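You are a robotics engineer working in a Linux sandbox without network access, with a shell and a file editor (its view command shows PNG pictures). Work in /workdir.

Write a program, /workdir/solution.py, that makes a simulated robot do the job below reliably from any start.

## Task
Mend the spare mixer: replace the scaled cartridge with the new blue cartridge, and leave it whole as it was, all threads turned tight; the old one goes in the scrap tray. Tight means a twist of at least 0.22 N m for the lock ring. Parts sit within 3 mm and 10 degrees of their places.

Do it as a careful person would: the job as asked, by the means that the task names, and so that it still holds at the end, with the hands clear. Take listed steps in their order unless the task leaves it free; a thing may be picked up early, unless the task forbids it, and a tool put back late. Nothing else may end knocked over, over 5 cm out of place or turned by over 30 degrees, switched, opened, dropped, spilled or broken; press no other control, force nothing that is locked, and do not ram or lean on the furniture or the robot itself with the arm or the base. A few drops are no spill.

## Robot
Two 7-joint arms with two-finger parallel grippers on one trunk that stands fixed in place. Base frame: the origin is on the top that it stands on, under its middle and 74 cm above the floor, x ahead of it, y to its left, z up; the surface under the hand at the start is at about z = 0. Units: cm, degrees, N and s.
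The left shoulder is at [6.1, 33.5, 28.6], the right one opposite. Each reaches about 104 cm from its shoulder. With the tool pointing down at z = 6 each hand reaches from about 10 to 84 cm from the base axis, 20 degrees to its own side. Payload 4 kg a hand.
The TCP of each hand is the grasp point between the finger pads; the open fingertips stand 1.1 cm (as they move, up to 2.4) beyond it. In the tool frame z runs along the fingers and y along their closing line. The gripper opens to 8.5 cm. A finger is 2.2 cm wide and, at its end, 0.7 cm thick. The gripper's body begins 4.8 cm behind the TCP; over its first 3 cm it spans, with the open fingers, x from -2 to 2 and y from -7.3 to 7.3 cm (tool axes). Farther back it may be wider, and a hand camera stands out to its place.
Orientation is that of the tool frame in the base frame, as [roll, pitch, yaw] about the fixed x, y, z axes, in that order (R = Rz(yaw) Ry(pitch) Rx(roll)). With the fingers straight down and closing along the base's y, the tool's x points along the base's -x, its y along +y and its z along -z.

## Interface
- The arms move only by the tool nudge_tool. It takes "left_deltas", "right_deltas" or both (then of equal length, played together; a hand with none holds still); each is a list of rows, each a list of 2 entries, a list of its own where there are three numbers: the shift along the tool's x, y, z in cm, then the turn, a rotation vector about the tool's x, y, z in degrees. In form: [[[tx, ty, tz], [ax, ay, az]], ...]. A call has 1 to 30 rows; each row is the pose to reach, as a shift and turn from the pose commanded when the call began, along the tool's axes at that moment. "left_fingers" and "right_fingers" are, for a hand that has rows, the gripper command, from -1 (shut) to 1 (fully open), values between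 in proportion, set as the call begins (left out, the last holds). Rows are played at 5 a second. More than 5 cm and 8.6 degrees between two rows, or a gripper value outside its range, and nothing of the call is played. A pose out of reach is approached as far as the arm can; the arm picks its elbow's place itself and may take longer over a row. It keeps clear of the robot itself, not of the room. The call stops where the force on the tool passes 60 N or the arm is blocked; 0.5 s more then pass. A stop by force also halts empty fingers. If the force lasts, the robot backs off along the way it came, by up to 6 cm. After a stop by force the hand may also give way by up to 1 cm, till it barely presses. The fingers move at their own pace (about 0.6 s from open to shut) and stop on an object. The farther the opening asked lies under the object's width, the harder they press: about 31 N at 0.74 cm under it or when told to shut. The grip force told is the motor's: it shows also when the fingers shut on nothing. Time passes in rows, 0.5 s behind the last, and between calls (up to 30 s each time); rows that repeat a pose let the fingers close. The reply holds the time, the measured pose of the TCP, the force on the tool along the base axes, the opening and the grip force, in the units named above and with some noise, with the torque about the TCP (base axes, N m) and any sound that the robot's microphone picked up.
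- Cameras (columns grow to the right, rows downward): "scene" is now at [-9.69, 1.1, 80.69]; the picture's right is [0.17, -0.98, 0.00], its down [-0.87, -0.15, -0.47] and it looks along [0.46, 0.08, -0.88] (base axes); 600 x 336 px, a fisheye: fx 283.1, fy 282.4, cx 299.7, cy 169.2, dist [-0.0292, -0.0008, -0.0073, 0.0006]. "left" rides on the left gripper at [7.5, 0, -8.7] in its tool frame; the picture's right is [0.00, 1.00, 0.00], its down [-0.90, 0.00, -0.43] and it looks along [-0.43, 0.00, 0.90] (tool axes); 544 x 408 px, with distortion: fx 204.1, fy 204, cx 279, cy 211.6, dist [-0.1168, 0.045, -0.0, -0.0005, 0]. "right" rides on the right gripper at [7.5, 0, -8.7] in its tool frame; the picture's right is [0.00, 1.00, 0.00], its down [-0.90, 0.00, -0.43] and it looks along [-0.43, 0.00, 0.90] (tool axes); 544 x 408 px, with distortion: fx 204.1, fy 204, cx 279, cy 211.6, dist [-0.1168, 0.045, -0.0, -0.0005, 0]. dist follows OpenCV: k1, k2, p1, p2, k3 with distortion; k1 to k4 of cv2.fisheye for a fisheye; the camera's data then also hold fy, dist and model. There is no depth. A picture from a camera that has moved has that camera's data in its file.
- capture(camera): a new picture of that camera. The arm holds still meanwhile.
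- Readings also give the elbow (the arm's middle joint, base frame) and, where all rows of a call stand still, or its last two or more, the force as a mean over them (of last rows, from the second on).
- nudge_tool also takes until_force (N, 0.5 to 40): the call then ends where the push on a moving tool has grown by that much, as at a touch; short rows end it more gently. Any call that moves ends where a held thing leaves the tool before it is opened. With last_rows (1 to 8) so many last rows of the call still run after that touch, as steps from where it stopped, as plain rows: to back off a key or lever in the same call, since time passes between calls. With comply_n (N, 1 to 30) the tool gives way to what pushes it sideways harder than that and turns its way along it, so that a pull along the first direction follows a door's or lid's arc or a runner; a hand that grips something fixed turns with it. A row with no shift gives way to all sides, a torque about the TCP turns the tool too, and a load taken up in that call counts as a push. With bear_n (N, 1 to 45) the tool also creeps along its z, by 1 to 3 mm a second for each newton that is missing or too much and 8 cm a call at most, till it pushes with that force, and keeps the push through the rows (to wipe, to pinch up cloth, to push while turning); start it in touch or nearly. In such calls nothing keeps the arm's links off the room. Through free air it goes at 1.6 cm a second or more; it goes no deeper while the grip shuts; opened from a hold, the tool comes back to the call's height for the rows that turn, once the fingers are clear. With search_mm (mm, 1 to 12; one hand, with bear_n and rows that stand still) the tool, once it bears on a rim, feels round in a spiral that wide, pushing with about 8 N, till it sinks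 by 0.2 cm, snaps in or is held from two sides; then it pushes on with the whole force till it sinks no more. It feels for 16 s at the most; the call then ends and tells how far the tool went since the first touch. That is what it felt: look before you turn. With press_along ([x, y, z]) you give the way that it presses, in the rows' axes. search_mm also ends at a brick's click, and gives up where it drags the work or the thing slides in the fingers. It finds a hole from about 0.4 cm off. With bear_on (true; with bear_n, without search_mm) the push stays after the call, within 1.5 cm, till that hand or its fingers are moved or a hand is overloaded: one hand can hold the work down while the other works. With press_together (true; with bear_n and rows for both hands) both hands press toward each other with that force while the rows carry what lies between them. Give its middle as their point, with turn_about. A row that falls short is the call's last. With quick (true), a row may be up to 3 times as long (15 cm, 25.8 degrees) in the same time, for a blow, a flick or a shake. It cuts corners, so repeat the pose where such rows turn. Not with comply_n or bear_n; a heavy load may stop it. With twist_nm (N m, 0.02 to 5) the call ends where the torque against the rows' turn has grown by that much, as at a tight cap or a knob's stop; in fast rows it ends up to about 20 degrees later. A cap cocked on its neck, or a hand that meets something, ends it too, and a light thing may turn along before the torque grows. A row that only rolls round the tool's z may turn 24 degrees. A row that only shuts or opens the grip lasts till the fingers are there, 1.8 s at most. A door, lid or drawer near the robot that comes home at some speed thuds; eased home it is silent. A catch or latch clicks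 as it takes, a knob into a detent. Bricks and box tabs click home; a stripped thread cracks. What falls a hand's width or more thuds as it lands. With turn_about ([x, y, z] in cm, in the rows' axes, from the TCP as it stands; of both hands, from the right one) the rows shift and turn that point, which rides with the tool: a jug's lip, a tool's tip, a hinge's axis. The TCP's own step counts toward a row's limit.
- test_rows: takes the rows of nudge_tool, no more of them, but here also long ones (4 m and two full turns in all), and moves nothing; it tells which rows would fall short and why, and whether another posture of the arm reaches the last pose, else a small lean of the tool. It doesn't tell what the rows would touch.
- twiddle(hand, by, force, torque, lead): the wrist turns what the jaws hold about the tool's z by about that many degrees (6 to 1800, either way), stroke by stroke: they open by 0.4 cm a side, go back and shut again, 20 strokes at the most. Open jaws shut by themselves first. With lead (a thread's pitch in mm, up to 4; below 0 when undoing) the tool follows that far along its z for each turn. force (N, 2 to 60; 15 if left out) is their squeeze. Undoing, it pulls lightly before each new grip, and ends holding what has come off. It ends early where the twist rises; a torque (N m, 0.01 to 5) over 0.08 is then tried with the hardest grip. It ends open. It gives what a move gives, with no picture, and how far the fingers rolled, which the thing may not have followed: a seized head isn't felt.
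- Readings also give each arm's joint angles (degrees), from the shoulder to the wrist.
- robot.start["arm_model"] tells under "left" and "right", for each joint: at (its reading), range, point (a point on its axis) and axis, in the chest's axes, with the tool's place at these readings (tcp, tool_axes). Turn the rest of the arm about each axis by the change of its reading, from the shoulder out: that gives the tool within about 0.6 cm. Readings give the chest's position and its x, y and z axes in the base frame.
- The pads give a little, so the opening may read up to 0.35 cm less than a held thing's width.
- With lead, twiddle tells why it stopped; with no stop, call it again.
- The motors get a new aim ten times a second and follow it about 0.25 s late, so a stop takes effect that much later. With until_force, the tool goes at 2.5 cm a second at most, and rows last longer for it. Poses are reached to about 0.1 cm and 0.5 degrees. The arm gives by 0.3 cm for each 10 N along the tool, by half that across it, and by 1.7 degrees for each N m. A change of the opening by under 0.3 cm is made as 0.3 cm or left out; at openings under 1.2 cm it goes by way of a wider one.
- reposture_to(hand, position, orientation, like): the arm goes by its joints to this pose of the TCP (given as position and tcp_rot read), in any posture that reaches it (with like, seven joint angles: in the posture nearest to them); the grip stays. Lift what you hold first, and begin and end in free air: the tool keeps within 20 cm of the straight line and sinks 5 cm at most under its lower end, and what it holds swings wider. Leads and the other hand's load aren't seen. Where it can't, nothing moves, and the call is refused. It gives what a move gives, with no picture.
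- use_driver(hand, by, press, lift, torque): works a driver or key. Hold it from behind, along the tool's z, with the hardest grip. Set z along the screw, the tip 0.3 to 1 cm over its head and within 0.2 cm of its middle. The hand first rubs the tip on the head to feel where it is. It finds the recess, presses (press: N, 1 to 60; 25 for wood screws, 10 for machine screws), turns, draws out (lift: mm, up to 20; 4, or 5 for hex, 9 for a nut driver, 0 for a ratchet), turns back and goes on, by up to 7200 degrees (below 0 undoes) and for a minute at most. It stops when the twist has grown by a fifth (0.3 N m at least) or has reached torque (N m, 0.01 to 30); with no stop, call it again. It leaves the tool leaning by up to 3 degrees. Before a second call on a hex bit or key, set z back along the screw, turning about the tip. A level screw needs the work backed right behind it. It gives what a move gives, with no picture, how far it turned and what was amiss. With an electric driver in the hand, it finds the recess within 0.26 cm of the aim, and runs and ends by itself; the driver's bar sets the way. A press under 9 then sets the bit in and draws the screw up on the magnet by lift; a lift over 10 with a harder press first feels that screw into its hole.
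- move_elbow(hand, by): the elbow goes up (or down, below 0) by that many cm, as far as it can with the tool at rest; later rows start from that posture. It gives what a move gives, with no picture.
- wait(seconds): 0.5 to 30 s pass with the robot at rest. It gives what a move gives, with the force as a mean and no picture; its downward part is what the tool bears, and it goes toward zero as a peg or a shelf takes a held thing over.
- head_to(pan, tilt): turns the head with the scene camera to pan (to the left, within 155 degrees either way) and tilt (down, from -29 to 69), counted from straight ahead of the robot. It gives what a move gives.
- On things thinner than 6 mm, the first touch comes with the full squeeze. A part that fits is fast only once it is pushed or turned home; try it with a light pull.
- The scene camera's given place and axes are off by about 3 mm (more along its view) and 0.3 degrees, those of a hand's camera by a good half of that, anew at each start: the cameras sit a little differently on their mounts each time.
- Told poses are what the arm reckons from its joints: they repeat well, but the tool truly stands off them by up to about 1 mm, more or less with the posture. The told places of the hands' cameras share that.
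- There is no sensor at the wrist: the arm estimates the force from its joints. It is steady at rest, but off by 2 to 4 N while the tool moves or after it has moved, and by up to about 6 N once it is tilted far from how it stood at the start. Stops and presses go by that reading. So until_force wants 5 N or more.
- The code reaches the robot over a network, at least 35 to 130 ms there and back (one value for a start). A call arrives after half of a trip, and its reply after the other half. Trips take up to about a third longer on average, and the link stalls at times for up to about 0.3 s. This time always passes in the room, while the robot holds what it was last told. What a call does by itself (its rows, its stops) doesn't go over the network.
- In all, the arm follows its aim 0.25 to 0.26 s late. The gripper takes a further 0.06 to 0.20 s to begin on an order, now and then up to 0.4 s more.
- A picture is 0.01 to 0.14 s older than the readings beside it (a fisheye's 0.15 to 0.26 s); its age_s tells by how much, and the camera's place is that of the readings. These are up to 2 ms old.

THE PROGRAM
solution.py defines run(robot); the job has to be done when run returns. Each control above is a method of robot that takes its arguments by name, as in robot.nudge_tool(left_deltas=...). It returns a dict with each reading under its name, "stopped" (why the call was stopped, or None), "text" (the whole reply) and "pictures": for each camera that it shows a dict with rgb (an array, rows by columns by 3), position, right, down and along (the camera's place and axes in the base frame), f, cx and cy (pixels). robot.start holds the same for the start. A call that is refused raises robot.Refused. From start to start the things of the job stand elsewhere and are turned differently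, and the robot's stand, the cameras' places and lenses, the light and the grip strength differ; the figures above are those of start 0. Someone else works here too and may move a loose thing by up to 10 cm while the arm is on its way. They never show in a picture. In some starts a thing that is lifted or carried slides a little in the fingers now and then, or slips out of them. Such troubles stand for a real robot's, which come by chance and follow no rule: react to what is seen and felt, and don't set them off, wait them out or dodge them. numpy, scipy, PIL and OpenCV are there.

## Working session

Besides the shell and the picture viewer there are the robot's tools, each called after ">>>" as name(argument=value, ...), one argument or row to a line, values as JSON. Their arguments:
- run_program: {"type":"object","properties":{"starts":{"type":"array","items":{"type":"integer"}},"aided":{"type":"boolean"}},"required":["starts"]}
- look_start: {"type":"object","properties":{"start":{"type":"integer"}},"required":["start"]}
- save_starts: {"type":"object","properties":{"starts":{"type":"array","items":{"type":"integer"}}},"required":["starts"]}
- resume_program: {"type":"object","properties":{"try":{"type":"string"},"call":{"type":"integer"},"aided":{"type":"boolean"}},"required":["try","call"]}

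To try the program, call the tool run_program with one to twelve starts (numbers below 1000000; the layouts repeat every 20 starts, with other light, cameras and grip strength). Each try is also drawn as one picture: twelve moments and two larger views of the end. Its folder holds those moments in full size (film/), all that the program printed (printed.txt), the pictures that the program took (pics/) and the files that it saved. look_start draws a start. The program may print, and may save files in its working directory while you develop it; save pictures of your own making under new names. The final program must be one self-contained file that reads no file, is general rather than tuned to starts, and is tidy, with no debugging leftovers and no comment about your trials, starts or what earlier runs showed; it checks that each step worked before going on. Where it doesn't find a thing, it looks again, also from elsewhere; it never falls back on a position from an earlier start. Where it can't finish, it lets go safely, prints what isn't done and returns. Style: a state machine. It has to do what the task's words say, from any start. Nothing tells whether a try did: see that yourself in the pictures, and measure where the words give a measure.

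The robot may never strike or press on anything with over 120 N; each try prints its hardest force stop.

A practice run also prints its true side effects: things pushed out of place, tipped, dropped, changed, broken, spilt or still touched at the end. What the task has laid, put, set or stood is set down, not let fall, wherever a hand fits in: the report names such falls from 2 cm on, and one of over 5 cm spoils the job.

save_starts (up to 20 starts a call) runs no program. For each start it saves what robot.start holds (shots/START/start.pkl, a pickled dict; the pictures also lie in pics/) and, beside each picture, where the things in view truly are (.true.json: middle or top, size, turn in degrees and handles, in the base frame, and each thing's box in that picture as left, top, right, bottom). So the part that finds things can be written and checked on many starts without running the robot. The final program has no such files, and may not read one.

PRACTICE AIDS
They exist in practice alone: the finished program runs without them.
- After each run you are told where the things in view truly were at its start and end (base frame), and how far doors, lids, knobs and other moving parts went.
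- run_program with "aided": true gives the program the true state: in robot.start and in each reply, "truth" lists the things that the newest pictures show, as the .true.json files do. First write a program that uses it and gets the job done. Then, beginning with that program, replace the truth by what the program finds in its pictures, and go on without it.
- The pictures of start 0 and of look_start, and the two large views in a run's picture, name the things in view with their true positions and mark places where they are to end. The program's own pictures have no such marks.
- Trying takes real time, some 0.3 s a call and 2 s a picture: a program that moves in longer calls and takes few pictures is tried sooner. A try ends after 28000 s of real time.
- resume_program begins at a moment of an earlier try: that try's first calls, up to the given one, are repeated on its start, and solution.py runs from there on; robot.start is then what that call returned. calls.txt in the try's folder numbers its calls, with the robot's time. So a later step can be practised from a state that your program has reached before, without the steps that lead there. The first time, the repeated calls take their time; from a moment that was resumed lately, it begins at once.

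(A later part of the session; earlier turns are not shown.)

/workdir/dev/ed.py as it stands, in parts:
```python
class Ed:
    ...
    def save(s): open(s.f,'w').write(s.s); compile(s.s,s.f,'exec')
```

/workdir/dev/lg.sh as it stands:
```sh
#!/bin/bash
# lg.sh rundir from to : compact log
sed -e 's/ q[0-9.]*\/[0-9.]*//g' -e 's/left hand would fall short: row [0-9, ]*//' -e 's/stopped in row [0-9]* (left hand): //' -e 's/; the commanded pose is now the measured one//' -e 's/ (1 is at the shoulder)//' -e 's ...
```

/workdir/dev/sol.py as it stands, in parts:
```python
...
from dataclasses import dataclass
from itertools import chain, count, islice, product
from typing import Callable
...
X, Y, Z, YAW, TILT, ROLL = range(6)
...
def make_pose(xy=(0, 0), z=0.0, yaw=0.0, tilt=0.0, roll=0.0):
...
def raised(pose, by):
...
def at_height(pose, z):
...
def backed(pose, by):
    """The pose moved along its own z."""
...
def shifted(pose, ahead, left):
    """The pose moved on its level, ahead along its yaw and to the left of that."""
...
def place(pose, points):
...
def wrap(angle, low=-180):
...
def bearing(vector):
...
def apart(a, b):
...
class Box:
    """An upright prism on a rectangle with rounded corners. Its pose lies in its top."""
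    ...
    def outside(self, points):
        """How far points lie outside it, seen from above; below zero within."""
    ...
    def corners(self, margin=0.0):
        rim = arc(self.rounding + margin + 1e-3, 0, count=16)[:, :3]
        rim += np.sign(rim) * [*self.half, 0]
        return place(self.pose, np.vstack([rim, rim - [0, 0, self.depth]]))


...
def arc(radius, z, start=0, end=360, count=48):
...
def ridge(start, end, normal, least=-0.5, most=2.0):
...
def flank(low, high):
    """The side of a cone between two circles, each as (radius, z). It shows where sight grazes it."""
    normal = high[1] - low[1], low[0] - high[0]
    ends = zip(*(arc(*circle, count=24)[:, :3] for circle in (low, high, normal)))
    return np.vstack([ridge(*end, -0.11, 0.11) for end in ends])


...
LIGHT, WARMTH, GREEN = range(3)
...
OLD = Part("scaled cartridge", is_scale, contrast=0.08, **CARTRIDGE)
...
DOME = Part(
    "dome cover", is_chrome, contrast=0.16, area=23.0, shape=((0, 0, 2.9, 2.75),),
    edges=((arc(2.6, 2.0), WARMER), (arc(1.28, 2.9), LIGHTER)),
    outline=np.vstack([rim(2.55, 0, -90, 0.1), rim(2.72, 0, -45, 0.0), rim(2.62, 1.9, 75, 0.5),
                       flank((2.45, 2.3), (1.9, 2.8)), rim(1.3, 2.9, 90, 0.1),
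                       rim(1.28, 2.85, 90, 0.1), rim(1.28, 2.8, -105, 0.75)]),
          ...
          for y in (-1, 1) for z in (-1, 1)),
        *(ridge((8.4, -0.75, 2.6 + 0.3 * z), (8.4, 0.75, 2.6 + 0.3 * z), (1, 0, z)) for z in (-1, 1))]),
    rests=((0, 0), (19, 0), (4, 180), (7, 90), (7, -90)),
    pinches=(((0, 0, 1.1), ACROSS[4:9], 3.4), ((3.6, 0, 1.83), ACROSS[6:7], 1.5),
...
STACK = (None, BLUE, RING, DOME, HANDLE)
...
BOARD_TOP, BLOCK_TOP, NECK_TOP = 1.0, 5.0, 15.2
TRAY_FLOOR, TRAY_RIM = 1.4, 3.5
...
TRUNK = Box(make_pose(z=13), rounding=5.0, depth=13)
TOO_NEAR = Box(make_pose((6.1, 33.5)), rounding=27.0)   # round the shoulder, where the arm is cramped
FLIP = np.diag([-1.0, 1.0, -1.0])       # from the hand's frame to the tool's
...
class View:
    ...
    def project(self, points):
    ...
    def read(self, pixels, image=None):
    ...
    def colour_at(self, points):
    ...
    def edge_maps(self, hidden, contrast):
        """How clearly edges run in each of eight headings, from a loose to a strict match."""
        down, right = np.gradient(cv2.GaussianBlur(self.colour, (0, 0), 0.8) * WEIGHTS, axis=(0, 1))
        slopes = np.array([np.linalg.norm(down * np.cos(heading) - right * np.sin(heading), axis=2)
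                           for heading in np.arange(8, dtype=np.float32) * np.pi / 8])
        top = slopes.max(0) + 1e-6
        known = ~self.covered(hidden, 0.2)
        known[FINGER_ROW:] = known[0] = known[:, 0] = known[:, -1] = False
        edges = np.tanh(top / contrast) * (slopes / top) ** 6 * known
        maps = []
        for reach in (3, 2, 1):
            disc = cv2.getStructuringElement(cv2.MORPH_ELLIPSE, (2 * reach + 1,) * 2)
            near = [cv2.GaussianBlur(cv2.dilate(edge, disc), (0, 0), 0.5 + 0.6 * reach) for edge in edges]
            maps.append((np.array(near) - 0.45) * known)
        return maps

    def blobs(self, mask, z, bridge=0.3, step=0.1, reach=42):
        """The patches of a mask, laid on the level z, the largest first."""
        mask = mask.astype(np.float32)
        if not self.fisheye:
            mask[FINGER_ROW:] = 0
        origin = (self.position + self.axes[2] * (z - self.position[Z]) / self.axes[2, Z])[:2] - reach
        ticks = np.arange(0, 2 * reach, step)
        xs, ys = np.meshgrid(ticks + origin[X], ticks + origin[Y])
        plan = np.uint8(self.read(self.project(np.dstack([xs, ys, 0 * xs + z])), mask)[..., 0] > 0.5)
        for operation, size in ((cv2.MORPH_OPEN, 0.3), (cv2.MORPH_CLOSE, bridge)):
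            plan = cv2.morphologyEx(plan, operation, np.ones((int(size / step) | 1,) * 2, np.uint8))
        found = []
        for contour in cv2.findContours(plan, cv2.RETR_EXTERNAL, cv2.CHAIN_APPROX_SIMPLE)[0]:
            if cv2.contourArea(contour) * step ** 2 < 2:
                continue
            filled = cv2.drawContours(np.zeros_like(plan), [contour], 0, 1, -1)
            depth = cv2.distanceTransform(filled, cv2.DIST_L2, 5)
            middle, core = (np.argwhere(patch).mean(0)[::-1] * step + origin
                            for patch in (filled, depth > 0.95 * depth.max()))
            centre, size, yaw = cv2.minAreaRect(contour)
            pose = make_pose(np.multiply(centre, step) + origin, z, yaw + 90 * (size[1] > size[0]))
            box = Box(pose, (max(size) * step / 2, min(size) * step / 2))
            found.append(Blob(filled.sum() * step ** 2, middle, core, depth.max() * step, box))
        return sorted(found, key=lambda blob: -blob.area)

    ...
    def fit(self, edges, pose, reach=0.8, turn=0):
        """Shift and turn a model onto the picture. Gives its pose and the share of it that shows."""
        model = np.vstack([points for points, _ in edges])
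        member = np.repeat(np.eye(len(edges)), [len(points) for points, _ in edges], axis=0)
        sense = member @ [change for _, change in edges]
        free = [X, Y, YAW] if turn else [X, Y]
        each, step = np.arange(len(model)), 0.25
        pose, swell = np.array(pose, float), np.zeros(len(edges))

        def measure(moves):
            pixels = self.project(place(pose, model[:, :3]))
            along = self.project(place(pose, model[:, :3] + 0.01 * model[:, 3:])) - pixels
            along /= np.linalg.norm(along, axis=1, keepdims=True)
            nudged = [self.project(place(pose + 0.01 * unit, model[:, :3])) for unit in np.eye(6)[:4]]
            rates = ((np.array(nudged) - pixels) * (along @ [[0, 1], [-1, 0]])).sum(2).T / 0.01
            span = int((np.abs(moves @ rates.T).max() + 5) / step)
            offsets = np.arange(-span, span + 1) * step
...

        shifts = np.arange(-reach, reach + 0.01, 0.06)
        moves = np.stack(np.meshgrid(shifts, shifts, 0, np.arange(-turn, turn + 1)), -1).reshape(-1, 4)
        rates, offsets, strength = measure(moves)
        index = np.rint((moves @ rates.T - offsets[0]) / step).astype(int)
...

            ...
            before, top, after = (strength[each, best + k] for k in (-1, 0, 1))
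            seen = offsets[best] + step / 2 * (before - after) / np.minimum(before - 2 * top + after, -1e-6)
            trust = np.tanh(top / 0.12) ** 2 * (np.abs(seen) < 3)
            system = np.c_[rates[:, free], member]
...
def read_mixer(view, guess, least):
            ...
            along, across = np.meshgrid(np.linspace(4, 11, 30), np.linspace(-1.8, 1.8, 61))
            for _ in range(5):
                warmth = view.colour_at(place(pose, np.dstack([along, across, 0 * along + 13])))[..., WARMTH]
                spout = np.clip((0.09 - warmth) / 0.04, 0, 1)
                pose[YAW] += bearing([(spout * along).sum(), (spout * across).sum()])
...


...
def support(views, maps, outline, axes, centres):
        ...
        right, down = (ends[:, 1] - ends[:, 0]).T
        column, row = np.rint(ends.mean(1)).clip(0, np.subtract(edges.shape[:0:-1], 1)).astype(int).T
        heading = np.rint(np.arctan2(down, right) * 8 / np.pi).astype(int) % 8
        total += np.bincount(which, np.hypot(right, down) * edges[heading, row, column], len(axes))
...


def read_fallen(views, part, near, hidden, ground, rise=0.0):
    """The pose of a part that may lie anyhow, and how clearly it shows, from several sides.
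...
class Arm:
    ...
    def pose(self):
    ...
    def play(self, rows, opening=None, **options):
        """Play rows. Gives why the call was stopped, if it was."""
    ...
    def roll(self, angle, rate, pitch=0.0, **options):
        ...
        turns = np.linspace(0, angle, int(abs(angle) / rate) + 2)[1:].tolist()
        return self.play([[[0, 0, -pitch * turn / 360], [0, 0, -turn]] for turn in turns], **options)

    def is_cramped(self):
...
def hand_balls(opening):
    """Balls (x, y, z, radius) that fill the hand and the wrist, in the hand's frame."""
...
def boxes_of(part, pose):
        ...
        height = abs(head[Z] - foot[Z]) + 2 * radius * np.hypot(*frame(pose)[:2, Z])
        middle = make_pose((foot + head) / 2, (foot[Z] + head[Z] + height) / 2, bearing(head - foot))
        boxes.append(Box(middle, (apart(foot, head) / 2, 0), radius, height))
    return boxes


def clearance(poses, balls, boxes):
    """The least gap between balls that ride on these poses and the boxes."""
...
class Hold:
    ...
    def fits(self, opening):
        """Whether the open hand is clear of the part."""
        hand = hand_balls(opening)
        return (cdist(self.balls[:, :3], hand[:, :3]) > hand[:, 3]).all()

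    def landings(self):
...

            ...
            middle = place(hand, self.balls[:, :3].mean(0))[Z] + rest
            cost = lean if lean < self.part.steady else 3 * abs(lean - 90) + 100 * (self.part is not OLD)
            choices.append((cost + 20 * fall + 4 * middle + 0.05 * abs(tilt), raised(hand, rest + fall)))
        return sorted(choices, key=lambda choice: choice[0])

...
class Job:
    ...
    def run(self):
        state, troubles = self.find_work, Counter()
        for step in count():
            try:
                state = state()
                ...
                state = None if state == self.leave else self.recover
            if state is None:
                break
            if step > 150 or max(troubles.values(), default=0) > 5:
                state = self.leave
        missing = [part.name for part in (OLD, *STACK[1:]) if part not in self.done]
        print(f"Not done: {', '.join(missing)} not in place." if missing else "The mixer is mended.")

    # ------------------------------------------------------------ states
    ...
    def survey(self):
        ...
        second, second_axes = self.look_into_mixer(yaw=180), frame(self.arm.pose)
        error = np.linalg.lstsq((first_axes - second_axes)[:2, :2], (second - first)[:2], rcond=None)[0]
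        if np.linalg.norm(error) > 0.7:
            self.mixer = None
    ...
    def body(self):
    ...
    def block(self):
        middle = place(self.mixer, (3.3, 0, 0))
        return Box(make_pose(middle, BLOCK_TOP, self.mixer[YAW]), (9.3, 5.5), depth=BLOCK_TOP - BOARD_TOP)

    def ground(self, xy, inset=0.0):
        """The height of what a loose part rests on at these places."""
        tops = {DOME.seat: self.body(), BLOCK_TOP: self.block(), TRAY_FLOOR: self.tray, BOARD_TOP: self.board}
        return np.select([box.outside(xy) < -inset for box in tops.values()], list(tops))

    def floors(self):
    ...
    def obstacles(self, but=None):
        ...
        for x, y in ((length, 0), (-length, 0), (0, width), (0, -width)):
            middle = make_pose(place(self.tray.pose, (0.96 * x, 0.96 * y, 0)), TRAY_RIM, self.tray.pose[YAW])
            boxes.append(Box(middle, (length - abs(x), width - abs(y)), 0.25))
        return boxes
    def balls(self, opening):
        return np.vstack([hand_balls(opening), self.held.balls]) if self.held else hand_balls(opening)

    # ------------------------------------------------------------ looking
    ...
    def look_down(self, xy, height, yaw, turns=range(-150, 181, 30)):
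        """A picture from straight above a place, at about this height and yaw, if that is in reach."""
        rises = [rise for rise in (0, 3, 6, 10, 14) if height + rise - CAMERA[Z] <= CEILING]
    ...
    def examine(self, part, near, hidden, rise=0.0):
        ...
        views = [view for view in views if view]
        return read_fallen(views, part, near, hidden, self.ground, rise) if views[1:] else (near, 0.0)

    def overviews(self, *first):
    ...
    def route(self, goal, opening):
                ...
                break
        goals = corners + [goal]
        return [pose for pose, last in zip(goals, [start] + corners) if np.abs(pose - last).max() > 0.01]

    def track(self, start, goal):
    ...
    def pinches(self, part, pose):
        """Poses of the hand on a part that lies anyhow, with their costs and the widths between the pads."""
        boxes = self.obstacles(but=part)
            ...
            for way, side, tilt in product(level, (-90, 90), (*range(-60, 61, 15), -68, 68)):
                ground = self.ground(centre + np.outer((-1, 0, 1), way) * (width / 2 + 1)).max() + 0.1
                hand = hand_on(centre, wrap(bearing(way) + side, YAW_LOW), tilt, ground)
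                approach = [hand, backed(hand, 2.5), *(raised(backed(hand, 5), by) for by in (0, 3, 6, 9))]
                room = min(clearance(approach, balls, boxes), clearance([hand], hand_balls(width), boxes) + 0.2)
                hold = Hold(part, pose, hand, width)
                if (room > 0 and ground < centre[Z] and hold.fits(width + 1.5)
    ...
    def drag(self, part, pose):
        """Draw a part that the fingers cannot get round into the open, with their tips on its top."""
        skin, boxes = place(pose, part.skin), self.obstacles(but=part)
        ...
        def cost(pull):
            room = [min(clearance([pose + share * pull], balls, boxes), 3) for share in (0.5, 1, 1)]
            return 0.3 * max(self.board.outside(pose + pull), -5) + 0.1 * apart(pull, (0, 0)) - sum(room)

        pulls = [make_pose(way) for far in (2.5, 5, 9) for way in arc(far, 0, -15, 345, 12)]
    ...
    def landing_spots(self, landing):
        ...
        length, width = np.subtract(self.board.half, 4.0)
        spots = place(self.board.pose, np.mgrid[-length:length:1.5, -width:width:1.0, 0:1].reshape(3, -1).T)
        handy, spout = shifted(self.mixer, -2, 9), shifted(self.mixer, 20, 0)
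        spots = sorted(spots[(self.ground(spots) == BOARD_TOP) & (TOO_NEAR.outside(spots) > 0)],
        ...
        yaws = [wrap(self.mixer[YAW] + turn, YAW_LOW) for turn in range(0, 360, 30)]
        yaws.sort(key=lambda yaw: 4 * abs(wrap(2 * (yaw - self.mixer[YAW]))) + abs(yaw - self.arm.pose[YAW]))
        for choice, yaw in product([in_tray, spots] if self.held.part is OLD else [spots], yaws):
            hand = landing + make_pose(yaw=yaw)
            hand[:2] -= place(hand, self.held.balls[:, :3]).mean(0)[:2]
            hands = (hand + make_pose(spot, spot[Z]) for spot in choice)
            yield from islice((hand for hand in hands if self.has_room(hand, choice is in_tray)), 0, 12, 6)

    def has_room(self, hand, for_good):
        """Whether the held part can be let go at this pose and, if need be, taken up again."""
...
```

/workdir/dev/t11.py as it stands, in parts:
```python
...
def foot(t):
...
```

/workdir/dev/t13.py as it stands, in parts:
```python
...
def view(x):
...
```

```bash
cd /workdir/dev; cat > e27.py <<'EOF'
from ed import Ed
e=Ed('sol.py')
R=e.rep
R("from itertools import chain, count, islice, product","from itertools import chain, islice, product")
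R("""        rim = arc(self.rounding + margin + 1e-3, 0, count=16)[:, :3]
        rim += np.sign(rim) * [*self.half, 0]
        return place(self.pose, np.vstack([rim, rim - [0, 0, self.depth]]))""",
"""        top = arc(self.rounding + margin + 1e-3, 0, count=16)[:, :3]
        top += np.sign(top) * [*self.half, 0]
        return place(self.pose, np.vstack([top, top - [0, 0, self.depth]]))""")
R('''"""The side of a cone between two circles, each as (radius, z). It shows where sight grazes it."""''',
  '''"""A cone's side between two circles, each as (radius, z). It shows where sight grazes it."""''')
R("""        *(ridge((8.4, -0.75, 2.6 + 0.3 * z), (8.4, 0.75, 2.6 + 0.3 * z), (1, 0, z)) for z in (-1, 1))]),""",
"""        *(ridge((8.4, -0.75, 2.6 + 0.3 * z), (8.4, 0.75, 2.6 + 0.3 * z), (1, 0, z))
          for z in (-1, 1))]),""")
R("""TOO_NEAR = Box(make_pose((6.1, 33.5)), rounding=27.0)   # round the shoulder, where the arm is cramped""",
"""TOO_NEAR = Box(make_pose((6.1, 33.5)), rounding=27.0)   # round the shoulder the arm is cramped""")
R("""            near = [cv2.GaussianBlur(cv2.dilate(edge, disc), (0, 0), 0.5 + 0.6 * reach) for edge in edges]
""","""            near = [cv2.GaussianBlur(cv2.dilate(edge, disc), (0, 0), 0.5 + 0.6 * reach)
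                    for edge in edges]
""")
R("""        origin = (self.position + self.axes[2] * (z - self.position[Z]) / self.axes[2, Z])[:2] - reach
""","""        sighted = self.position + self.axes[2] * (z - self.position[Z]) / self.axes[2, Z]
        origin = sighted[:2] - reach
""")
R("""        plan = np.uint8(self.read(self.project(np.dstack([xs, ys, 0 * xs + z])), mask)[..., 0] > 0.5)
""","""        pixels = self.project(np.dstack([xs, ys, 0 * xs + z]))
        plan = np.uint8(self.read(pixels, mask)[..., 0] > 0.5)
""")
R('''"""Shift and turn a model onto the picture. Gives its pose and the share of it that shows."""''',
  '''"""Shift and turn a model onto the picture. Gives its pose and the share that shows."""''')
R("""            nudged = [self.project(place(pose + 0.01 * unit, model[:, :3])) for unit in np.eye(6)[:4]]
""","""            nudged = [self.project(place(pose + 0.01 * unit, model[:, :3]))
                      for unit in np.eye(6)[:4]]
""")
R("""        shifts = np.arange(-reach, reach + 0.01, 0.06)
        moves = np.stack(np.meshgrid(shifts, shifts, 0, np.arange(-turn, turn + 1)), -1).reshape(-1, 4)
""","""        shifts, turns = np.arange(-reach, reach + 0.01, 0.06), np.arange(-turn, turn + 1)
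        moves = np.stack(np.meshgrid(shifts, shifts, 0, turns), -1).reshape(-1, 4)
""")
R("""            seen = offsets[best] + step / 2 * (before - after) / np.minimum(before - 2 * top + after, -1e-6)
""","""            bend = np.minimum(before - 2 * top + after, -1e-6)
            seen = offsets[best] + step / 2 * (before - after) / bend
""")
R("""            for _ in range(5):
                warmth = view.colour_at(place(pose, np.dstack([along, across, 0 * along + 13])))[..., WARMTH]
""","""            strip = np.dstack([along, across, 0 * along + 13])
            for _ in range(5):
                warmth = view.colour_at(place(pose, strip))[..., WARMTH]
""")
R("""        column, row = np.rint(ends.mean(1)).clip(0, np.subtract(edges.shape[:0:-1], 1)).astype(int).T
""","""        last_pixel = np.subtract(edges.shape[:0:-1], 1)
        column, row = np.rint(ends.mean(1)).clip(0, last_pixel).astype(int).T
""")
R("""        return self.play([[[0, 0, -pitch * turn / 360], [0, 0, -turn]] for turn in turns], **options)
""","""        rows = [[[0, 0, -pitch * turn / 360], [0, 0, -turn]] for turn in turns]
        return self.play(rows, **options)
""")
R("""        middle = make_pose((foot + head) / 2, (foot[Z] + head[Z] + height) / 2, bearing(head - foot))
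        boxes.append(Box(middle, (apart(foot, head) / 2, 0), radius, height))
""","""        middle = make_pose((foot + head) / 2, (foot[Z] + head[Z]) / 2, bearing(head - foot))
        boxes.append(Box(raised(middle, height / 2), (apart(foot, head) / 2, 0), radius, height))
""")
R("""            cost = lean if lean < self.part.steady else 3 * abs(lean - 90) + 100 * (self.part is not OLD)
            choices.append((cost + 20 * fall + 4 * middle + 0.05 * abs(tilt), raised(hand, rest + fall)))
""","""            lying = 3 * abs(lean - 90) + 100 * (self.part is not OLD)
            cost = lean if lean < self.part.steady else lying
            cost += 20 * fall + 4 * middle + 0.05 * abs(tilt)
            choices.append((cost, raised(hand, rest + fall)))
""")
R("""        state, troubles = self.find_work, Counter()
        for step in count():
            try:""","""        state, steps, troubles = self.find_work, 0, Counter()
        while state:
            try:""")
R("""            if state is None:
                break
            if step > 150 or max(troubles.values(), default=0) > 5:
                state = self.leave
        missing = [part.name for part in (OLD, *STACK[1:]) if part not in self.done]
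        print(f"Not done: {', '.join(missing)} not in place." if missing else "The mixer is mended.")
""","""            steps += 1
            if state and (steps > 150 or max(troubles.values(), default=0) > 5):
                state = self.leave
        missing = ", ".join(part.name for part in (OLD, *STACK[1:]) if part not in self.done)
        print(f"Not done: {missing} not in place." if missing else "The mixer is mended.")
""")
R("""        error = np.linalg.lstsq((first_axes - second_axes)[:2, :2], (second - first)[:2], rcond=None)[0]
""","""        turned = (first_axes - second_axes)[:2, :2]
        error = np.linalg.lstsq(turned, (second - first)[:2], rcond=None)[0]
""")
R("""        middle = place(self.mixer, (3.3, 0, 0))
        return Box(make_pose(middle, BLOCK_TOP, self.mixer[YAW]), (9.3, 5.5), depth=BLOCK_TOP - BOARD_TOP)
""","""        middle = at_height(shifted(self.mixer, 3.3, 0), BLOCK_TOP)
        return Box(middle, (9.3, 5.5), depth=BLOCK_TOP - BOARD_TOP)
""")
R("""        tops = {DOME.seat: self.body(), BLOCK_TOP: self.block(), TRAY_FLOOR: self.tray, BOARD_TOP: self.board}
""","""        tops = {DOME.seat: self.body(), BLOCK_TOP: self.block(),
                TRAY_FLOOR: self.tray, BOARD_TOP: self.board}
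""")
R("""            middle = make_pose(place(self.tray.pose, (0.96 * x, 0.96 * y, 0)), TRAY_RIM, self.tray.pose[YAW])
""","""            middle = shifted(self.tray.pose, 0.96 * x, 0.96 * y)
""")
R("""        return np.vstack([hand_balls(opening), self.held.balls]) if self.held else hand_balls(opening)
""","""        hand = hand_balls(opening)
        return np.vstack([hand, self.held.balls]) if self.held else hand
""")
R('''"""A picture from straight above a place, at about this height and yaw, if that is in reach."""''',
  '''"""A picture from straight above a place, at about this height and yaw, if in reach."""''')
R("""        return read_fallen(views, part, near, hidden, self.ground, rise) if views[1:] else (near, 0.0)
""","""        if len(views) < 2:
            return near, 0.0
        return read_fallen(views, part, near, hidden, self.ground, rise)
""")
R("""        goals = corners + [goal]
        return [pose for pose, last in zip(goals, [start] + corners) if np.abs(pose - last).max() > 0.01]
""","""        legs = zip([start] + corners, corners + [goal])
        return [pose for last, pose in legs if np.abs(pose - last).max() > 0.01]
""")
R('''"""Poses of the hand on a part that lies anyhow, with their costs and the widths between the pads."""''',
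  '''"""Ways to grip a part that lies anyhow, as (cost, hand's pose, width between the pads)."""''')
R("""                ground = self.ground(centre + np.outer((-1, 0, 1), way) * (width / 2 + 1)).max() + 0.1
""","""                under_fingers = centre + np.outer((-1, 0, 1), way) * (width / 2 + 1)
                ground = self.ground(under_fingers).max() + 0.1
""")
R("""                approach = [hand, backed(hand, 2.5), *(raised(backed(hand, 5), by) for by in (0, 3, 6, 9))]
                room = min(clearance(approach, balls, boxes), clearance([hand], hand_balls(width), boxes) + 0.2)
""","""                approach = [hand, backed(hand, 2.5)]
                approach += [raised(backed(hand, 5), by) for by in (0, 3, 6, 9)]
                room = min(clearance(approach, balls, boxes),
                           clearance([hand], hand_balls(width), boxes) + 0.2)
""")
R('''"""Draw a part that the fingers cannot get round into the open, with their tips on its top."""''',
  '''"""Draw a part that the fingers cannot get round into the open, with their tips on it."""''')
R("""            return 0.3 * max(self.board.outside(pose + pull), -5) + 0.1 * apart(pull, (0, 0)) - sum(room)
""","""            outward = max(self.board.outside(pose + pull), -5)
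            return 0.3 * outward + 0.1 * apart(pull, (0, 0)) - sum(room)
""")
R("""        spots = place(self.board.pose, np.mgrid[-length:length:1.5, -width:width:1.0, 0:1].reshape(3, -1).T)
""","""        grid = np.mgrid[-length:length:1.5, -width:width:1.0, 0:1].reshape(3, -1).T
        spots = place(self.board.pose, grid)
""")
R("""        yaws.sort(key=lambda yaw: 4 * abs(wrap(2 * (yaw - self.mixer[YAW]))) + abs(yaw - self.arm.pose[YAW]))
""","""        yaws.sort(key=lambda yaw: 4 * abs(wrap(2 * (yaw - self.mixer[YAW])))
                  + abs(yaw - self.arm.pose[YAW]))
""")
R("""            yield from islice((hand for hand in hands if self.has_room(hand, choice is in_tray)), 0, 12, 6)
""","""            roomy = (hand for hand in hands if self.has_room(hand, for_good=choice is in_tray))
            yield from islice(roomy, 0, 12, 6)
""")
e.save()
EOF
python3 e27.py; awk 'length>100 {print NR": "$0}' sol.py; grep -n "ROLL" sol.py; grep -n "self.tray = \|def find_tray" -A0 sol.py
```

```text
24:X, Y, Z, YAW, TILT, ROLL = range(6)
499:def find_tray(view):
--
847:        self.board = self.tray = self.mixer = None
--
898:            self.tray = find_tray(view) or self.tray
--
1176:                self.tray = tray
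```

```bash
cd /workdir/dev; sed -i 's/^X, Y, Z, YAW, TILT, ROLL = range(6)/X, Y, Z, YAW, TILT = range(5)/' sol.py; grep -n "ROLL" wrap.py prep_inject.py; cp sol.py sol_v6.py; (cat sol.py wrap.py prep_inject.py; echo "DROP=(3,30); SEED=11") > ../solution.py; python3 -c "compile(open('../solution.py').read(),'s','exec')"
```

```text
(no output)
```

>>> run_program(
  starts=[120,121,122,125,127,128,129,132],
  aided=true,
)

```text
start 120: the program ran to its end; ended at 1443 s after 861 calls; force stops 0; side effects: mixer worn was dropped, not set down; mixer cartridge was dropped, not set down; mixer ring was dropped, not set down; mixer lever was dropped, not set down; picture: runs/052_start120/film.png
truly, at the start (base frame, cm): blue cartridge middle [33.1, 24.2, 4.4], turned 158.0 degrees; dome cover middle [30.1, -1.5, 15.3], turned -90.0 degrees; mixer handle middle [30.1, 1.9, 18.5], turned -90.0 degrees; mixer scrap top [34.6, -19.5, 1.4], turned -90.0 degrees; tidy tray middle [51.6, -14.0, 78.2], turned -90.0 degrees; tidy parts board middle [54.1, -14.0, 78.7], turned -90.0 degrees; mixer leaflet middle [54.4, -22.8, 13.3], turned -90.0 degrees; sponge cradle middle [48.1, -34.0, 79.1], turned -95.0 degrees; spare mixer middle [30.1, 3.4, 8.1], turned -90.0 degrees; scrap tray middle [34.6, -19.5, 2.3], turned -90.0 degrees; square flask middle [49.6, 6.0, 83.0], turned -84.0 degrees
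truly, at the end (base frame, cm): dome cover middle [29.9, -1.4, 15.3], turned -90.0 degrees; mixer handle middle [29.9, 2.0, 18.5], turned -89.0 degrees; scaled cartridge middle [32.0, -23.1, 3.6], turned -52.0 degrees; mixer scrap top [34.5, -19.7, 1.4], turned -90.0 degrees; spare mixer middle [29.7, 3.5, 8.1], turned -88.0 degrees; mixer parts board middle [28.6, 1.0, 0.5], turned -90.0 degrees; mixer leaflet middle [54.4, -22.8, 13.3], turned -90.0 degrees; scrap tray middle [34.5, -19.7, 2.3], turned -90.0 degrees
put_away: the handle has slipped
put_away: the dome cover has slipped
put_away: the lock ring has slipped
put_away: the scaled cartridge has slipped
put_on: the blue cartridge has slipped
The mixer is mended.

start 121: the program ran to its end; ended at 1520 s after 921 calls; force stops 0; side effects: mixer lever is still touched; mixer worn was dropped, not set down; mixer ring was dropped, not set down; mixer lever was dropped, not set down; picture: runs/052_start121/film.png
truly, at the start (base frame, cm): blue cartridge middle [34.6, 26.5, 4.4], turned -15.0 degrees; dome cover middle [35.1, -1.5, 15.3], turned -90.0 degrees; mixer handle middle [35.1, 1.9, 18.5], turned -90.0 degrees; mixer scrap top [39.6, -19.5, 1.4], turned -90.0 degrees; spare mixer middle [35.1, 3.4, 8.1], turned -90.0 degrees; scrap tray middle [39.6, -19.5, 2.3], turned -90.0 degrees; mixer parts board middle [33.6, 1.0, 0.5], turned -90.0 degrees; mixer leaflet middle [62.1, -22.8, 13.3], turned -93.0 degrees
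truly, at the end (base frame, cm): dome cover middle [35.0, -1.5, 15.3], turned 115.0 degrees; mixer handle middle [28.7, -17.1, 3.7], turned -175.0 degrees; scaled cartridge middle [39.6, -19.7, 4.8], turned -92.0 degrees; mixer scrap top [39.6, -19.5, 1.4], turned -90.0 degrees; scrap tray middle [39.6, -19.5, 2.3], turned -90.0 degrees; mixer parts board middle [33.6, 1.0, 0.5], turned -90.0 degrees; spare mixer middle [34.9, 3.3, 8.1], turned -89.0 degrees; mixer leaflet middle [62.1, -22.8, 13.3], turned -93.0 degrees
put_away: the handle has slipped
put_away: the dome cover has slipped
put_away: the lock ring has slipped
retrieve: the lock ring has slipped
put_away: the scaled cartridge has slipped
put_on: the lock ring has slipped
put_on: the dome cover has slipped
put_on: the handle has slipped
retrieve: nothing is felt under the hand
recover: nothing is felt under the hand
recover: nothing is felt under the hand
recover: nothing is felt under the hand
recover: nothing is felt under the hand
recover: nothing is felt under the hand
leave: nothing is felt under the hand
Not done: handle not in place.

start 122: the program ran to its end; ended at 932 s after 1300 calls; force stops 0; side effects: none; picture: runs/052_start122/film.png
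truly, at the start (base frame, cm): blue cartridge middle [33.8, 27.4, 4.4], turned 116.0 degrees; dome cover middle [35.1, 3.5, 15.3], turned -90.0 degrees; mixer handle middle [35.1, 6.9, 18.5], turned -90.0 degrees; mixer scrap top [39.6, -14.5, 1.4], turned -90.0 degrees; spare mixer middle [35.1, 8.4, 8.1], turned -90.0 degrees; scrap tray middle [39.6, -14.5, 2.3], turned -90.0 degrees; tidy tray middle [56.6, -9.0, 78.2], turned -90.0 degrees; mixer parts board middle [33.6, 6.0, 0.5], turned -90.0 degrees; tidy parts board middle [59.1, -9.0, 78.7], turned -90.0 degrees; sponge cradle middle [53.1, -29.0, 79.1], turned -95.0 degrees
truly, at the end (base frame, cm): blue cartridge middle [33.8, 27.4, 4.4], turned 116.0 degrees; dome cover middle [35.1, 3.5, 15.3], turned -90.0 degrees; mixer handle middle [11.7, -4.5, 1.1], turned 36.0 degrees; scaled cartridge middle [35.1, 3.4, 15.2], turned -90.0 degrees; mixer scrap top [39.6, -14.5, 1.4], turned -90.0 degrees; spare mixer middle [35.1, 8.4, 8.1], turned -90.0 degrees; mixer parts board middle [33.6, 6.0, 0.5], turned -90.0 degrees; mixer leaflet middle [62.1, -25.9, 13.3], turned -88.0 degrees; scrap tray middle [39.6, -14.5, 2.3], turned -90.0 degrees
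put_away: the handle has slipped
retrieve: the handle is not to be seen
retrieve: the handle is not to be seen
retrieve: the handle is not to be seen
retrieve: the handle is not to be seen
an_follow([*self.route(goal, self.arm.opening), *further, way_out])
           ~~~~~~~~~~~~~~~~~~~^^^^^^^^^^^^^^^^^^^^^^^^^^^^^^^^^^^^^^^^^^^^^^^^^^^^^^^^^^
  File "solution.py", line 742, in can_follow
    return "every row is in reach" in self.robot.test_rows(**{f"{self.side}_deltas": rows})
                                      ~~~~~~~~~~~~~~~~~~~~^^^^^^^^^^^^^^^^^^^^^^^^^^^^^^^^^
  File "solution.py", line 1595, in g
    if s.n > globals().get('LIMIT', 900): raise RuntimeError('call limit')
                                          ^^^^^^^^^^^^^^^^^^^^^^^^^^^^^^^^
RuntimeError: call limit

start 125: the program ran to its end; ended at 877 s after 601 calls; force stops 0; side effects: mixer worn was dropped, not set down; picture: runs/052_start125/film.png
truly, at the start (base frame, cm): blue cartridge middle [36.4, 20.8, 4.4], turned -119.0 degrees; dome cover middle [35.1, -6.5, 15.3], turned -90.0 degrees; mixer handle middle [35.1, -3.1, 18.5], turned -90.0 degrees; mixer scrap top [39.6, -24.5, 1.4], turned -90.0 degrees; spare mixer middle [35.1, -1.6, 8.1], turned -90.0 degrees; mixer parts board middle [33.6, -4.0, 0.5], turned -90.0 degrees; scrap tray middle [39.6, -24.5, 2.3], turned -90.0 degrees; mixer leaflet middle [61.1, -27.2, 13.3], turned -95.0 degrees; tidy tray middle [56.6, -19.0, 78.2], turned -90.0 degrees; tidy parts board middle [59.1, -19.0, 78.7], turned -90.0 degrees
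truly, at the end (base frame, cm): blue cartridge middle [36.4, 20.8, 4.4], turned -119.0 degrees; lock ring middle [32.2, -11.7, 5.9], turned 31.0 degrees; dome cover middle [24.5, 13.6, 2.5], turned -113.0 degrees; mixer handle middle [25.0, -12.2, 1.9], turned -88.0 degrees; scaled cartridge middle [49.5, -8.6, 1.8], turned -99.0 degrees; mixer scrap top [39.7, -24.5, 1.4], turned -90.0 degrees; scrap tray middle [39.7, -24.5, 2.3], turned -90.0 degrees; spare mixer middle [35.1, -1.6, 8.1], turned -90.0 degrees; mixer leaflet middle [61.1, -27.2, 13.3], turned -95.0 degrees; mixer parts board middle [33.6, -4.0, 0.5], turned -90.0 degrees
put_away: the handle has slipped
put_away: the dome cover has slipped
put_away: the lock ring has slipped
put_away: the scaled cartridge has slipped
retrieve: the hand cannot get at the scaled cartridge
retrieve: the hand cannot get at the scaled cartridge
retrieve: the hand cannot get at the scaled cartridge
retrieve: the hand cannot get at the scaled cartridge
retrieve: the hand cannot get at the scaled cartridge
retrieve: the hand cannot get at the scaled cartridge
Not done: scaled cartridge, blue cartridge, lock ring, dome cover, handle not in place.

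start 127: the program ran to its end; ended at 682 s after 1300 calls; force stops 0; side effects: mixer dome on the floor; picture: runs/052_start127/film.png
truly, at the start (base frame, cm): blue cartridge middle [34.6, 20.3, 4.4], turned 50.0 degrees; dome cover middle [35.1, -6.5, 15.3], turned -90.0 degrees; mixer handle middle [35.1, -3.1, 18.5], turned -90.0 degrees; mixer scrap top [39.6, -24.5, 1.4], turned -90.0 degrees; spare mixer middle [35.1, -1.6, 8.1], turned -90.0 degrees; scrap tray middle [39.6, -24.5, 2.3], turned -90.0 degrees; mixer parts board middle [33.6, -4.0, 0.5], turned -90.0 degrees; mixer leaflet middle [59.8, -28.9, 13.3], turned -89.0 degrees; tidy tray middle [56.6, -19.0, 78.2], turned -90.0 degrees; square flask middle [54.6, 1.0, 83.0], turned -84.0 degrees; tidy parts board middle [59.1, -19.0, 78.7], turned -90.0 degrees
truly, at the end (base frame, cm): lock ring middle [35.1, -6.5, 14.9], turned -90.0 degrees; mixer handle middle [24.6, -11.8, 1.9], turned -91.0 degrees; scaled cartridge middle [35.1, -6.6, 15.2], turned -90.0 degrees; mixer scrap top [39.6, -24.5, 1.4], turned -90.0 degrees; mixer parts board middle [33.6, -4.0, 0.5], turned -90.0 degrees; spare mixer middle [35.1, -1.6, 8.1], turned -90.0 degrees; scrap tray middle [39.6, -24.5, 2.3], turned -90.0 degrees; mixer leaflet middle [59.8, -28.9, 13.3], turned -89.0 degrees
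put_away: the handle has slipped
put_away: the dome cover has slipped
retrieve: the dome cover is not to be seen
retrieve: the hand cannot get at the dome cover
retrieve: row 1 steps farther than a row can; nothing moved
retrieve: the dome cover is not to be seen
an_follow([*self.route(goal, self.arm.opening), *further, way_out])
           ~~~~~~~~~~~~~~~~~~~^^^^^^^^^^^^^^^^^^^^^^^^^^^^^^^^^^^^^^^^^^^^^^^^^^^^^^^^^^
  File "solution.py", line 742, in can_follow
    return "every row is in reach" in self.robot.test_rows(**{f"{self.side}_deltas": rows})
                                      ~~~~~~~~~~~~~~~~~~~~^^^^^^^^^^^^^^^^^^^^^^^^^^^^^^^^^
  File "solution.py", line 1595, in g
    if s.n > globals().get('LIMIT', 900): raise RuntimeError('call limit')
                                          ^^^^^^^^^^^^^^^^^^^^^^^^^^^^^^^^
RuntimeError: call limit

start 128: the program ran to its end; ended at 936 s after 544 calls; force stops 0; side effects: mixer ring was dropped, not set down; mixer lever was dropped, not set down; mixer worn was dropped, not set down; picture: runs/052_start128/film.png
truly, at the start (base frame, cm): blue cartridge middle [27.1, 34.0, 4.4], turned 1.0 degrees; dome cover middle [30.1, 8.5, 15.3], turned -90.0 degrees; mixer handle middle [30.1, 11.9, 18.5], turned -90.0 degrees; mixer scrap top [34.6, -9.5, 1.4], turned -90.0 degrees; mixer leaflet middle [54.9, -13.5, 13.3], turned -90.0 degrees; scrap tray middle [34.6, -9.5, 2.3], turned -90.0 degrees; spare mixer middle [30.1, 13.4, 8.1], turned -90.0 degrees; mixer parts board middle [28.6, 11.0, 0.5], turned -90.0 degrees
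truly, at the end (base frame, cm): dome cover middle [30.1, 8.5, 15.3], turned -48.0 degrees; mixer handle middle [30.1, 11.9, 18.5], turned -91.0 degrees; scaled cartridge middle [34.2, -9.6, 3.3], turned 89.0 degrees; mixer scrap top [34.6, -9.5, 1.4], turned -90.0 degrees; spare mixer middle [30.1, 13.3, 8.1], turned -90.0 degrees; mixer parts board middle [28.6, 11.0, 0.5], turned -90.0 degrees; mixer leaflet middle [54.9, -13.5, 13.3], turned -90.0 degrees; scrap tray middle [34.6, -9.5, 2.3], turned -90.0 degrees
put_away: the handle has slipped
put_away: the dome cover has slipped
put_away: the lock ring has slipped
put_away: the scaled cartridge has slipped
The mixer is mended.

start 129: the program ran to its end; ended at 1122 s after 949 calls; force stops 0; side effects: mixer worn was dropped, not set down; mixer ring was dropped, not set down; mixer lever was dropped, not set down; picture: runs/052_start129/film.png
truly, at the start (base frame, cm): blue cartridge middle [26.0, 17.8, 4.4], turned 86.0 degrees; dome cover middle [30.1, -6.5, 15.3], turned -90.0 degrees; mixer handle middle [30.1, -3.1, 18.5], turned -90.0 degrees; mixer scrap top [34.6, -24.5, 1.4], turned -90.0 degrees; spare mixer middle [30.1, -1.6, 8.1], turned -90.0 degrees; mixer parts board middle [28.6, -4.0, 0.5], turned -90.0 degrees; tidy tray middle [51.6, -19.0, 78.2], turned -90.0 degrees; tidy parts board middle [54.1, -19.0, 78.7], turned -90.0 degrees; sponge cradle middle [48.1, -39.0, 79.1], turned -95.0 degrees; scrap tray middle [34.6, -24.5, 2.3], turned -90.0 degrees; mixer leaflet middle [55.0, -25.1, 13.3], turned -87.0 degrees
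truly, at the end (base frame, cm): dome cover middle [30.1, -6.6, 15.3], turned 5.0 degrees; mixer handle middle [30.3, -3.2, 18.5], turned -93.0 degrees; scaled cartridge middle [34.7, -24.6, 4.8], turned -103.0 degrees; mixer scrap top [34.6, -24.5, 1.4], turned -90.0 degrees; spare mixer middle [30.1, -1.7, 8.1], turned -89.0 degrees; mixer parts board middle [28.6, -4.0, 0.5], turned -90.0 degrees; scrap tray middle [34.6, -24.5, 2.3], turned -90.0 degrees; mixer leaflet middle [55.0, -25.1, 13.3], turned -87.0 degrees
put_away: the handle has slipped
put_away: the dome cover has slipped
put_away: the lock ring has slipped
put_away: the scaled cartridge has slipped
put_on: the dome cover has slipped
The mixer is mended.

start 132: the program ran to its end; ended at 1085 s after 721 calls; force stops 0; side effects: mixer ring was dropped, not set down; mixer worn was dropped, not set down; mixer lever was dropped, not set down; picture: runs/052_start132/film.png
truly, at the start (base frame, cm): blue cartridge middle [33.8, 22.9, 4.4], turned -60.0 degrees; dome cover middle [35.1, -6.5, 15.3], turned -90.0 degrees; mixer handle middle [35.1, -3.1, 18.5], turned -90.0 degrees; mixer scrap top [39.6, -24.5, 1.4], turned -90.0 degrees; spare mixer middle [35.1, -1.6, 8.1], turned -90.0 degrees; scrap tray middle [39.6, -24.5, 2.3], turned -90.0 degrees; tidy tray middle [56.6, -19.0, 78.2], turned -90.0 degrees; mixer parts board middle [33.6, -4.0, 0.5], turned -90.0 degrees; tidy parts board middle [59.1, -19.0, 78.7], turned -90.0 degrees; mixer leaflet middle [58.5, -31.6, 13.3], turned -91.0 degrees; square flask middle [54.6, 1.0, 83.0], turned -84.0 degrees
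truly, at the end (base frame, cm): dome cover middle [35.1, -6.6, 15.3], turned -137.0 degrees; mixer handle middle [35.2, -3.2, 18.5], turned -91.0 degrees; scaled cartridge middle [39.7, -24.5, 3.3], turned 1.0 degrees; mixer scrap top [39.6, -24.5, 1.4], turned -90.0 degrees; spare mixer middle [35.1, -1.7, 8.1], turned -90.0 degrees; mixer parts board middle [33.6, -4.0, 0.5], turned -90.0 degrees; mixer leaflet middle [58.5, -31.6, 13.3], turned -91.0 degrees; scrap tray middle [39.6, -24.5, 2.3], turned -90.0 degrees
put_away: the handle has slipped
put_away: the dome cover has slipped
put_away: the lock ring has slipped
put_away: the scaled cartridge has slipped
put_on: the blue cartridge has slipped
put_on: the handle has slipped
The mixer is mended.
```

```bash
cd /workdir/dev; n=$(./lg.sh 052_start121 1 999 | grep -n "put_on: the handle" | cut -d: -f1); ./lg.sh 052_start121 $((n-3)) $((n+32)) 170; echo ======; ./lg.sh 052_start122 12 50 150
```

```text
 INJECT handle [-3.48 -2.78 23.64]
 heard 1182.5 thud
 !! INHAND 1182.5 mixer handle [-6. 7.86 20.02] tilt 176 [25.4, 5.3, 2.1] op 4.44
 ## put_on: the handle has slipped
RECOVER call 721 t 1184.6 dome cover
INSPECT call 725 t 1190.2 dome cover
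 look_into_mixer [34.97 -1.57 0. 90.36 0. 0. ] dome cover err [-0.02 0. ] -0.6 tilt 0
RETRIEVE call 728 t 1192.2 dome cover
 fallen handle [ 27.56 2.47 3.1 130.29 -3.77 176.6 ] 0.239 4.3
 search handle [ 27.56 2.47 3.1 130.29 -3.77 176.6 ] TRUE [[25.4, 5.3, 2.1], -50.0, 176]
 stands_ready False
 unreachable (row 2: joint 4 at its end; short by 3.9 cm and 22.0 degrees; another po
    (+2)
 grab handle [ 25.07 5.6 3.61 310. -14.8 0.2 ] [ 3.86 -0.09 -1.51] 1.61
 unreachable (row 8: joint 4, 6 at its end; short by 0.3 cm and 5.0 degrees; another posture o
    (+9)
 !! INHAND 1259.8 mixer handle [-0.09 -0.04 0.02] tilt 102 [25.4, 12.5, 10.9] op 1.61
 !! INHAND 1261.4 mixer handle [0. 0.02 0.01] tilt 91 [25.8, 13.2, 11.1] op 1.61
 touch 6.73 lowest 2.86 true-believed [ -0.09 -0.05 6.92 -18.74 180.04] off axis 
 !! MOVED 1269.3 mixer handle [25.7, 13.1, 6.1] -125.0 -> [26.4, 12.7, 6.0] 151.0 90
 !! MOVED 1270.5 mixer handle [26.4, 12.7, 6.0] 151.0 -> [30.8, 11.8, 2.3] 167.0 90
 release [ 22.93 8.21 8.27 240.3 70.3 -0. ]
INSPECT call 778 t 1270.5 dome cover
 look_into_mixer [34.96 -1.58 0. 90.6 0. 0. ] dome cover err [-0.02 -0.01] -0.4 tilt 0
RETRIEVE call 782 t 1280.2 dome cover
 unreachable (row 3: joint 4 at its end; short by 0.7 cm and 3.0 degrees; another posture of the arm reach
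 fallen handle [ 27.2 11.11 2.43 -11.88 7.41 -88.26] 0.172 4.4
 search handle [ 27.2 11.11 2.43 -11.88 7.41 -88.26] TRUE [[30.8, 11.8, 2.3], 167.0, 90]
 stands_ready False
 touch 6.76 lowest 2.45
 !! MOVED 1331.6 mixer handle [30.8, 11.8, 2.3] 167.0 -> [32.5, 14.1, 2.1] 164.0 176
 drag handle [31.82 19.93 9.79 60. 0.1 -0.2 ] believed [ 31.7 18.9 2.43 -11.88 7.41 -88.26] TRUE [[32.5, 14.1, 2.1], 164.0, 176]
INSPECT call 814 t 1335.8 dome cover
 look_into_mixer [34.95 -1.56 0. 90.88 0. 0. ] dome cover err [-0.03 0.01] -0.1 tilt 0
RETRIEVE call 818 t 1339.7 dome cover
 fallen handle [ 29.17 15.07 2.95 -15.62 -4.71 179.28] 0.238 4.5
======
 heard 36.4 pop
 INJECT handle [-1.62 -1.5 24.27]
 heard 39.4 thud
 !! INHAND 39.4 mixer handle [ 6.22 19.04 20.19] tilt 160 [13.0, -3.2, 3.0] op 4.39
 !! INHAND 41.0 mixer handle [1.25 1.34 1.89] tilt 176 [11.7, -4.5, 1.1] op 0.0
 ## put_away: the handle has slipped
RECOVER call 33 t 41.0 dome cover
INSPECT call 37 t 46.4 dome cover
 look_into_mixer [35.07 3.51 0. 89.48 0. 0. ] dome cover err [-0.03 -0.02] -0.5 tilt 0
RETRIEVE call 40 t 48.4 dome cover
 fallen handle [ 15.46 -2.29 3.22 213.52 3.93 -179.9 ] -0.088 3.6
 fallen handle [ 48.89 24.99 1.98 276.56 7.69 99.49] 0.01 3.7
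 unreachable (row 2: the arm would meet the robot's body; short by 4.5 cm and 24.0 degrees; no clear posture reaches 
    (+47)
 fallen handle [ 1.76 3.34 6.02 269.72 6.51 170.6 ] 0.02 2.5
 unreachable (row 2: joint 4 at its end; short by 11.8 cm and 27.0 degrees; no clear posture reaches
    (+120)
 fallen handle [ 3.83 29.6 1.29 30.83 -13.8 -79.68] -0.002 2.7
 straighten [-6.1, 41.7, -95.4, 92.0, 41.9, 92.3, 120.6] -> [33.8, 11.5, -13.0, 93.4, 2.7, 75.4, 12.8] 9.9 []
 fallen handle [ 39.79 3.17 14.14 171.52 7.55 -16.52] 0.0 4.6
 ## retrieve: the handle is not to be seen
RECOVER call 326 t 232.0 dome cover
INSPECT call 330 t 242.2 dome cover
 straighten [-1.8, 21.6, -64.6, 92.5, 19.9, 78.5, 114.5] -> [36.0, 11.2, -10.4, 93.6, 2.1, 75.2, 13.4] 8.1 []
 look_into_mixer [35.07 3.5 0. 89.16 0. 0. ] dome cover err [-0.03 -0.03] -0.8 tilt 0
RETRIEVE call 336 t 254.9 dome cover
 fallen handle [ 15.72 -1.5 0.91 217.53 23.11 -2.16] -0.066 4.3
 fallen handle [ 48.93 25.56 2.05 276.45 7.94 100.17] 0.009 4.2
 unreachable (row 3: joint 4 at its end; short by 8.7 cm and 16.0 degrees; no clear posture reaches 
    (+121)
 fallen handle [ 6.76 26.9 3.29 7.09 21.07 -98.52] -0.072 2.8
 straighten [37.0, 11.6, -9.2, 93.3, 2.0, 75.5, 103.4] -> [39.1, 11.4, -6.6, 93.3, 1.4, 75.7, 14.1] 6.1 []
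 unreachable (row 2: the arm would meet the robot's body; short by 4.5 cm and 24.0 degrees; no clear posture reaches 
    (+47)
 fallen handle [ 0.89 3.83 4.72 284.98 11.44 168.78] 0.019 2.4
 fallen handle [ 38.5 8.75 13.93 225.07 9.43 0.26] 0.0 4.1
 ## retrieve: the handle is not to be seen
RECOVER call 621 t 434.4 dome cover
INSPECT call 625 t 444.0 dome cover
```

```bash
cd /workdir/dev; n=$(./lg.sh 052_start125 1 999 | grep -n "put_away: the scaled" | cut -d: -f1); ./lg.sh 052_start125 $((n-3)) $((n+22)) 170; echo ======; n=$(./lg.sh 052_start127 1 999 | grep -n "row 1 steps" | cut -d: -f1); ./lg.sh 052_start127 $((n-10)) $((n+2)) 170
```

```text
 heard 513.3 thud
 !! INHAND 513.3 scaled cartridge [ -4.62 -12.59 19.76] tilt 90 [49.4, -8.9, 1.8] op 1.87
 !! INHAND 514.9 scaled cartridge [-0.29 -0.11 0.05] tilt 90 [49.5, -8.6, 1.8] op 0.0
 ## put_away: the scaled cartridge has slipped
RECOVER call 362 t 514.9 None
INSPECT call 365 t 518.9 None
 look_into_mixer [35.11 -6.45 0. 90.06 0. 0. ] None err [0.01 0.02] 0.1 tilt 0
SCRAP call 368 t 521.1 None
RETRIEVE call 371 t 523.8 None
 fallen scaled cartridge [ 52.83 -9.03 1.81 246.67 83.64 76.52] 0.303 3.7
 search scaled cartridge [ 52.83 -9.03 1.81 246.67 83.64 76.52] TRUE [[49.5, -8.6, 1.8], -99.0, 90]
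 ## retrieve: the hand cannot get at the scaled cartridge
RECOVER call 391 t 552.2 None
INSPECT call 395 t 562.6 None
 look_into_mixer [35.12 -6.46 0. 90.66 0. 0. ] None err [0.02 0.01] 0.7 tilt 0
SCRAP call 398 t 565.6 None
RETRIEVE call 401 t 568.3 None
 unreachable (row 3: joint 4, 6 at its end; short by 7.1 cm and 30.0 degrees; no clear posture reaches 
    (+1)
 straighten [95.2, 34.4, 74.4, 80.8, -32.9, 89.0, 157.0] -> [51.6, 21.3, -2.5, 79.5, 0.9, 79.1, 5.8] 10.0 []
 fallen scaled cartridge [ 52.85 -8.96 1.73 247.95 80.16 76.38] 0.22 3.6
 search scaled cartridge [ 52.85 -8.96 1.73 247.95 80.16 76.38] TRUE [[49.5, -8.6, 1.8], -99.0, 90]
 ## retrieve: the hand cannot get at the scaled cartridge
RECOVER call 441 t 627.1 None
INSPECT call 445 t 637.3 None
 look_into_mixer [35.11 -6.44 0. 90.44 0. 0. ] None err [0.01 0.03] 0.4 tilt 0
======
 fallen dome cover [ 36.65 -6.36 17.31 2.28 58.56 -174.96] 0.0 2.9
 search dome cover [ 2.04 0.66 2.97 39.2 84.09 26.8 ] TRUE [[27.0, 32.0, -72.5], 84.0, 180]
 stands_ready False
 ## retrieve: the hand cannot get at the dome cover
RECOVER call 714 t 421.6 lock ring
INSPECT call 718 t 430.5 lock ring
 look_into_mixer [35.07 -6.43 0. 89.9 0. 0. ] lock ring err [-0.03 0.04] -0.1 tilt 0
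RETRIEVE call 721 t 434.1 lock ring
 unreachable (row 2: the arm would meet the robot's body; short by 13.8 cm and 0.0 degrees; another posture of the arm reaches
    (+35)
 ## retrieve: row 1 steps farther than a row can; nothing moved
RECOVER call 766 t 445.3 lock ring
INSPECT call 770 t 450.4 lock ring
```

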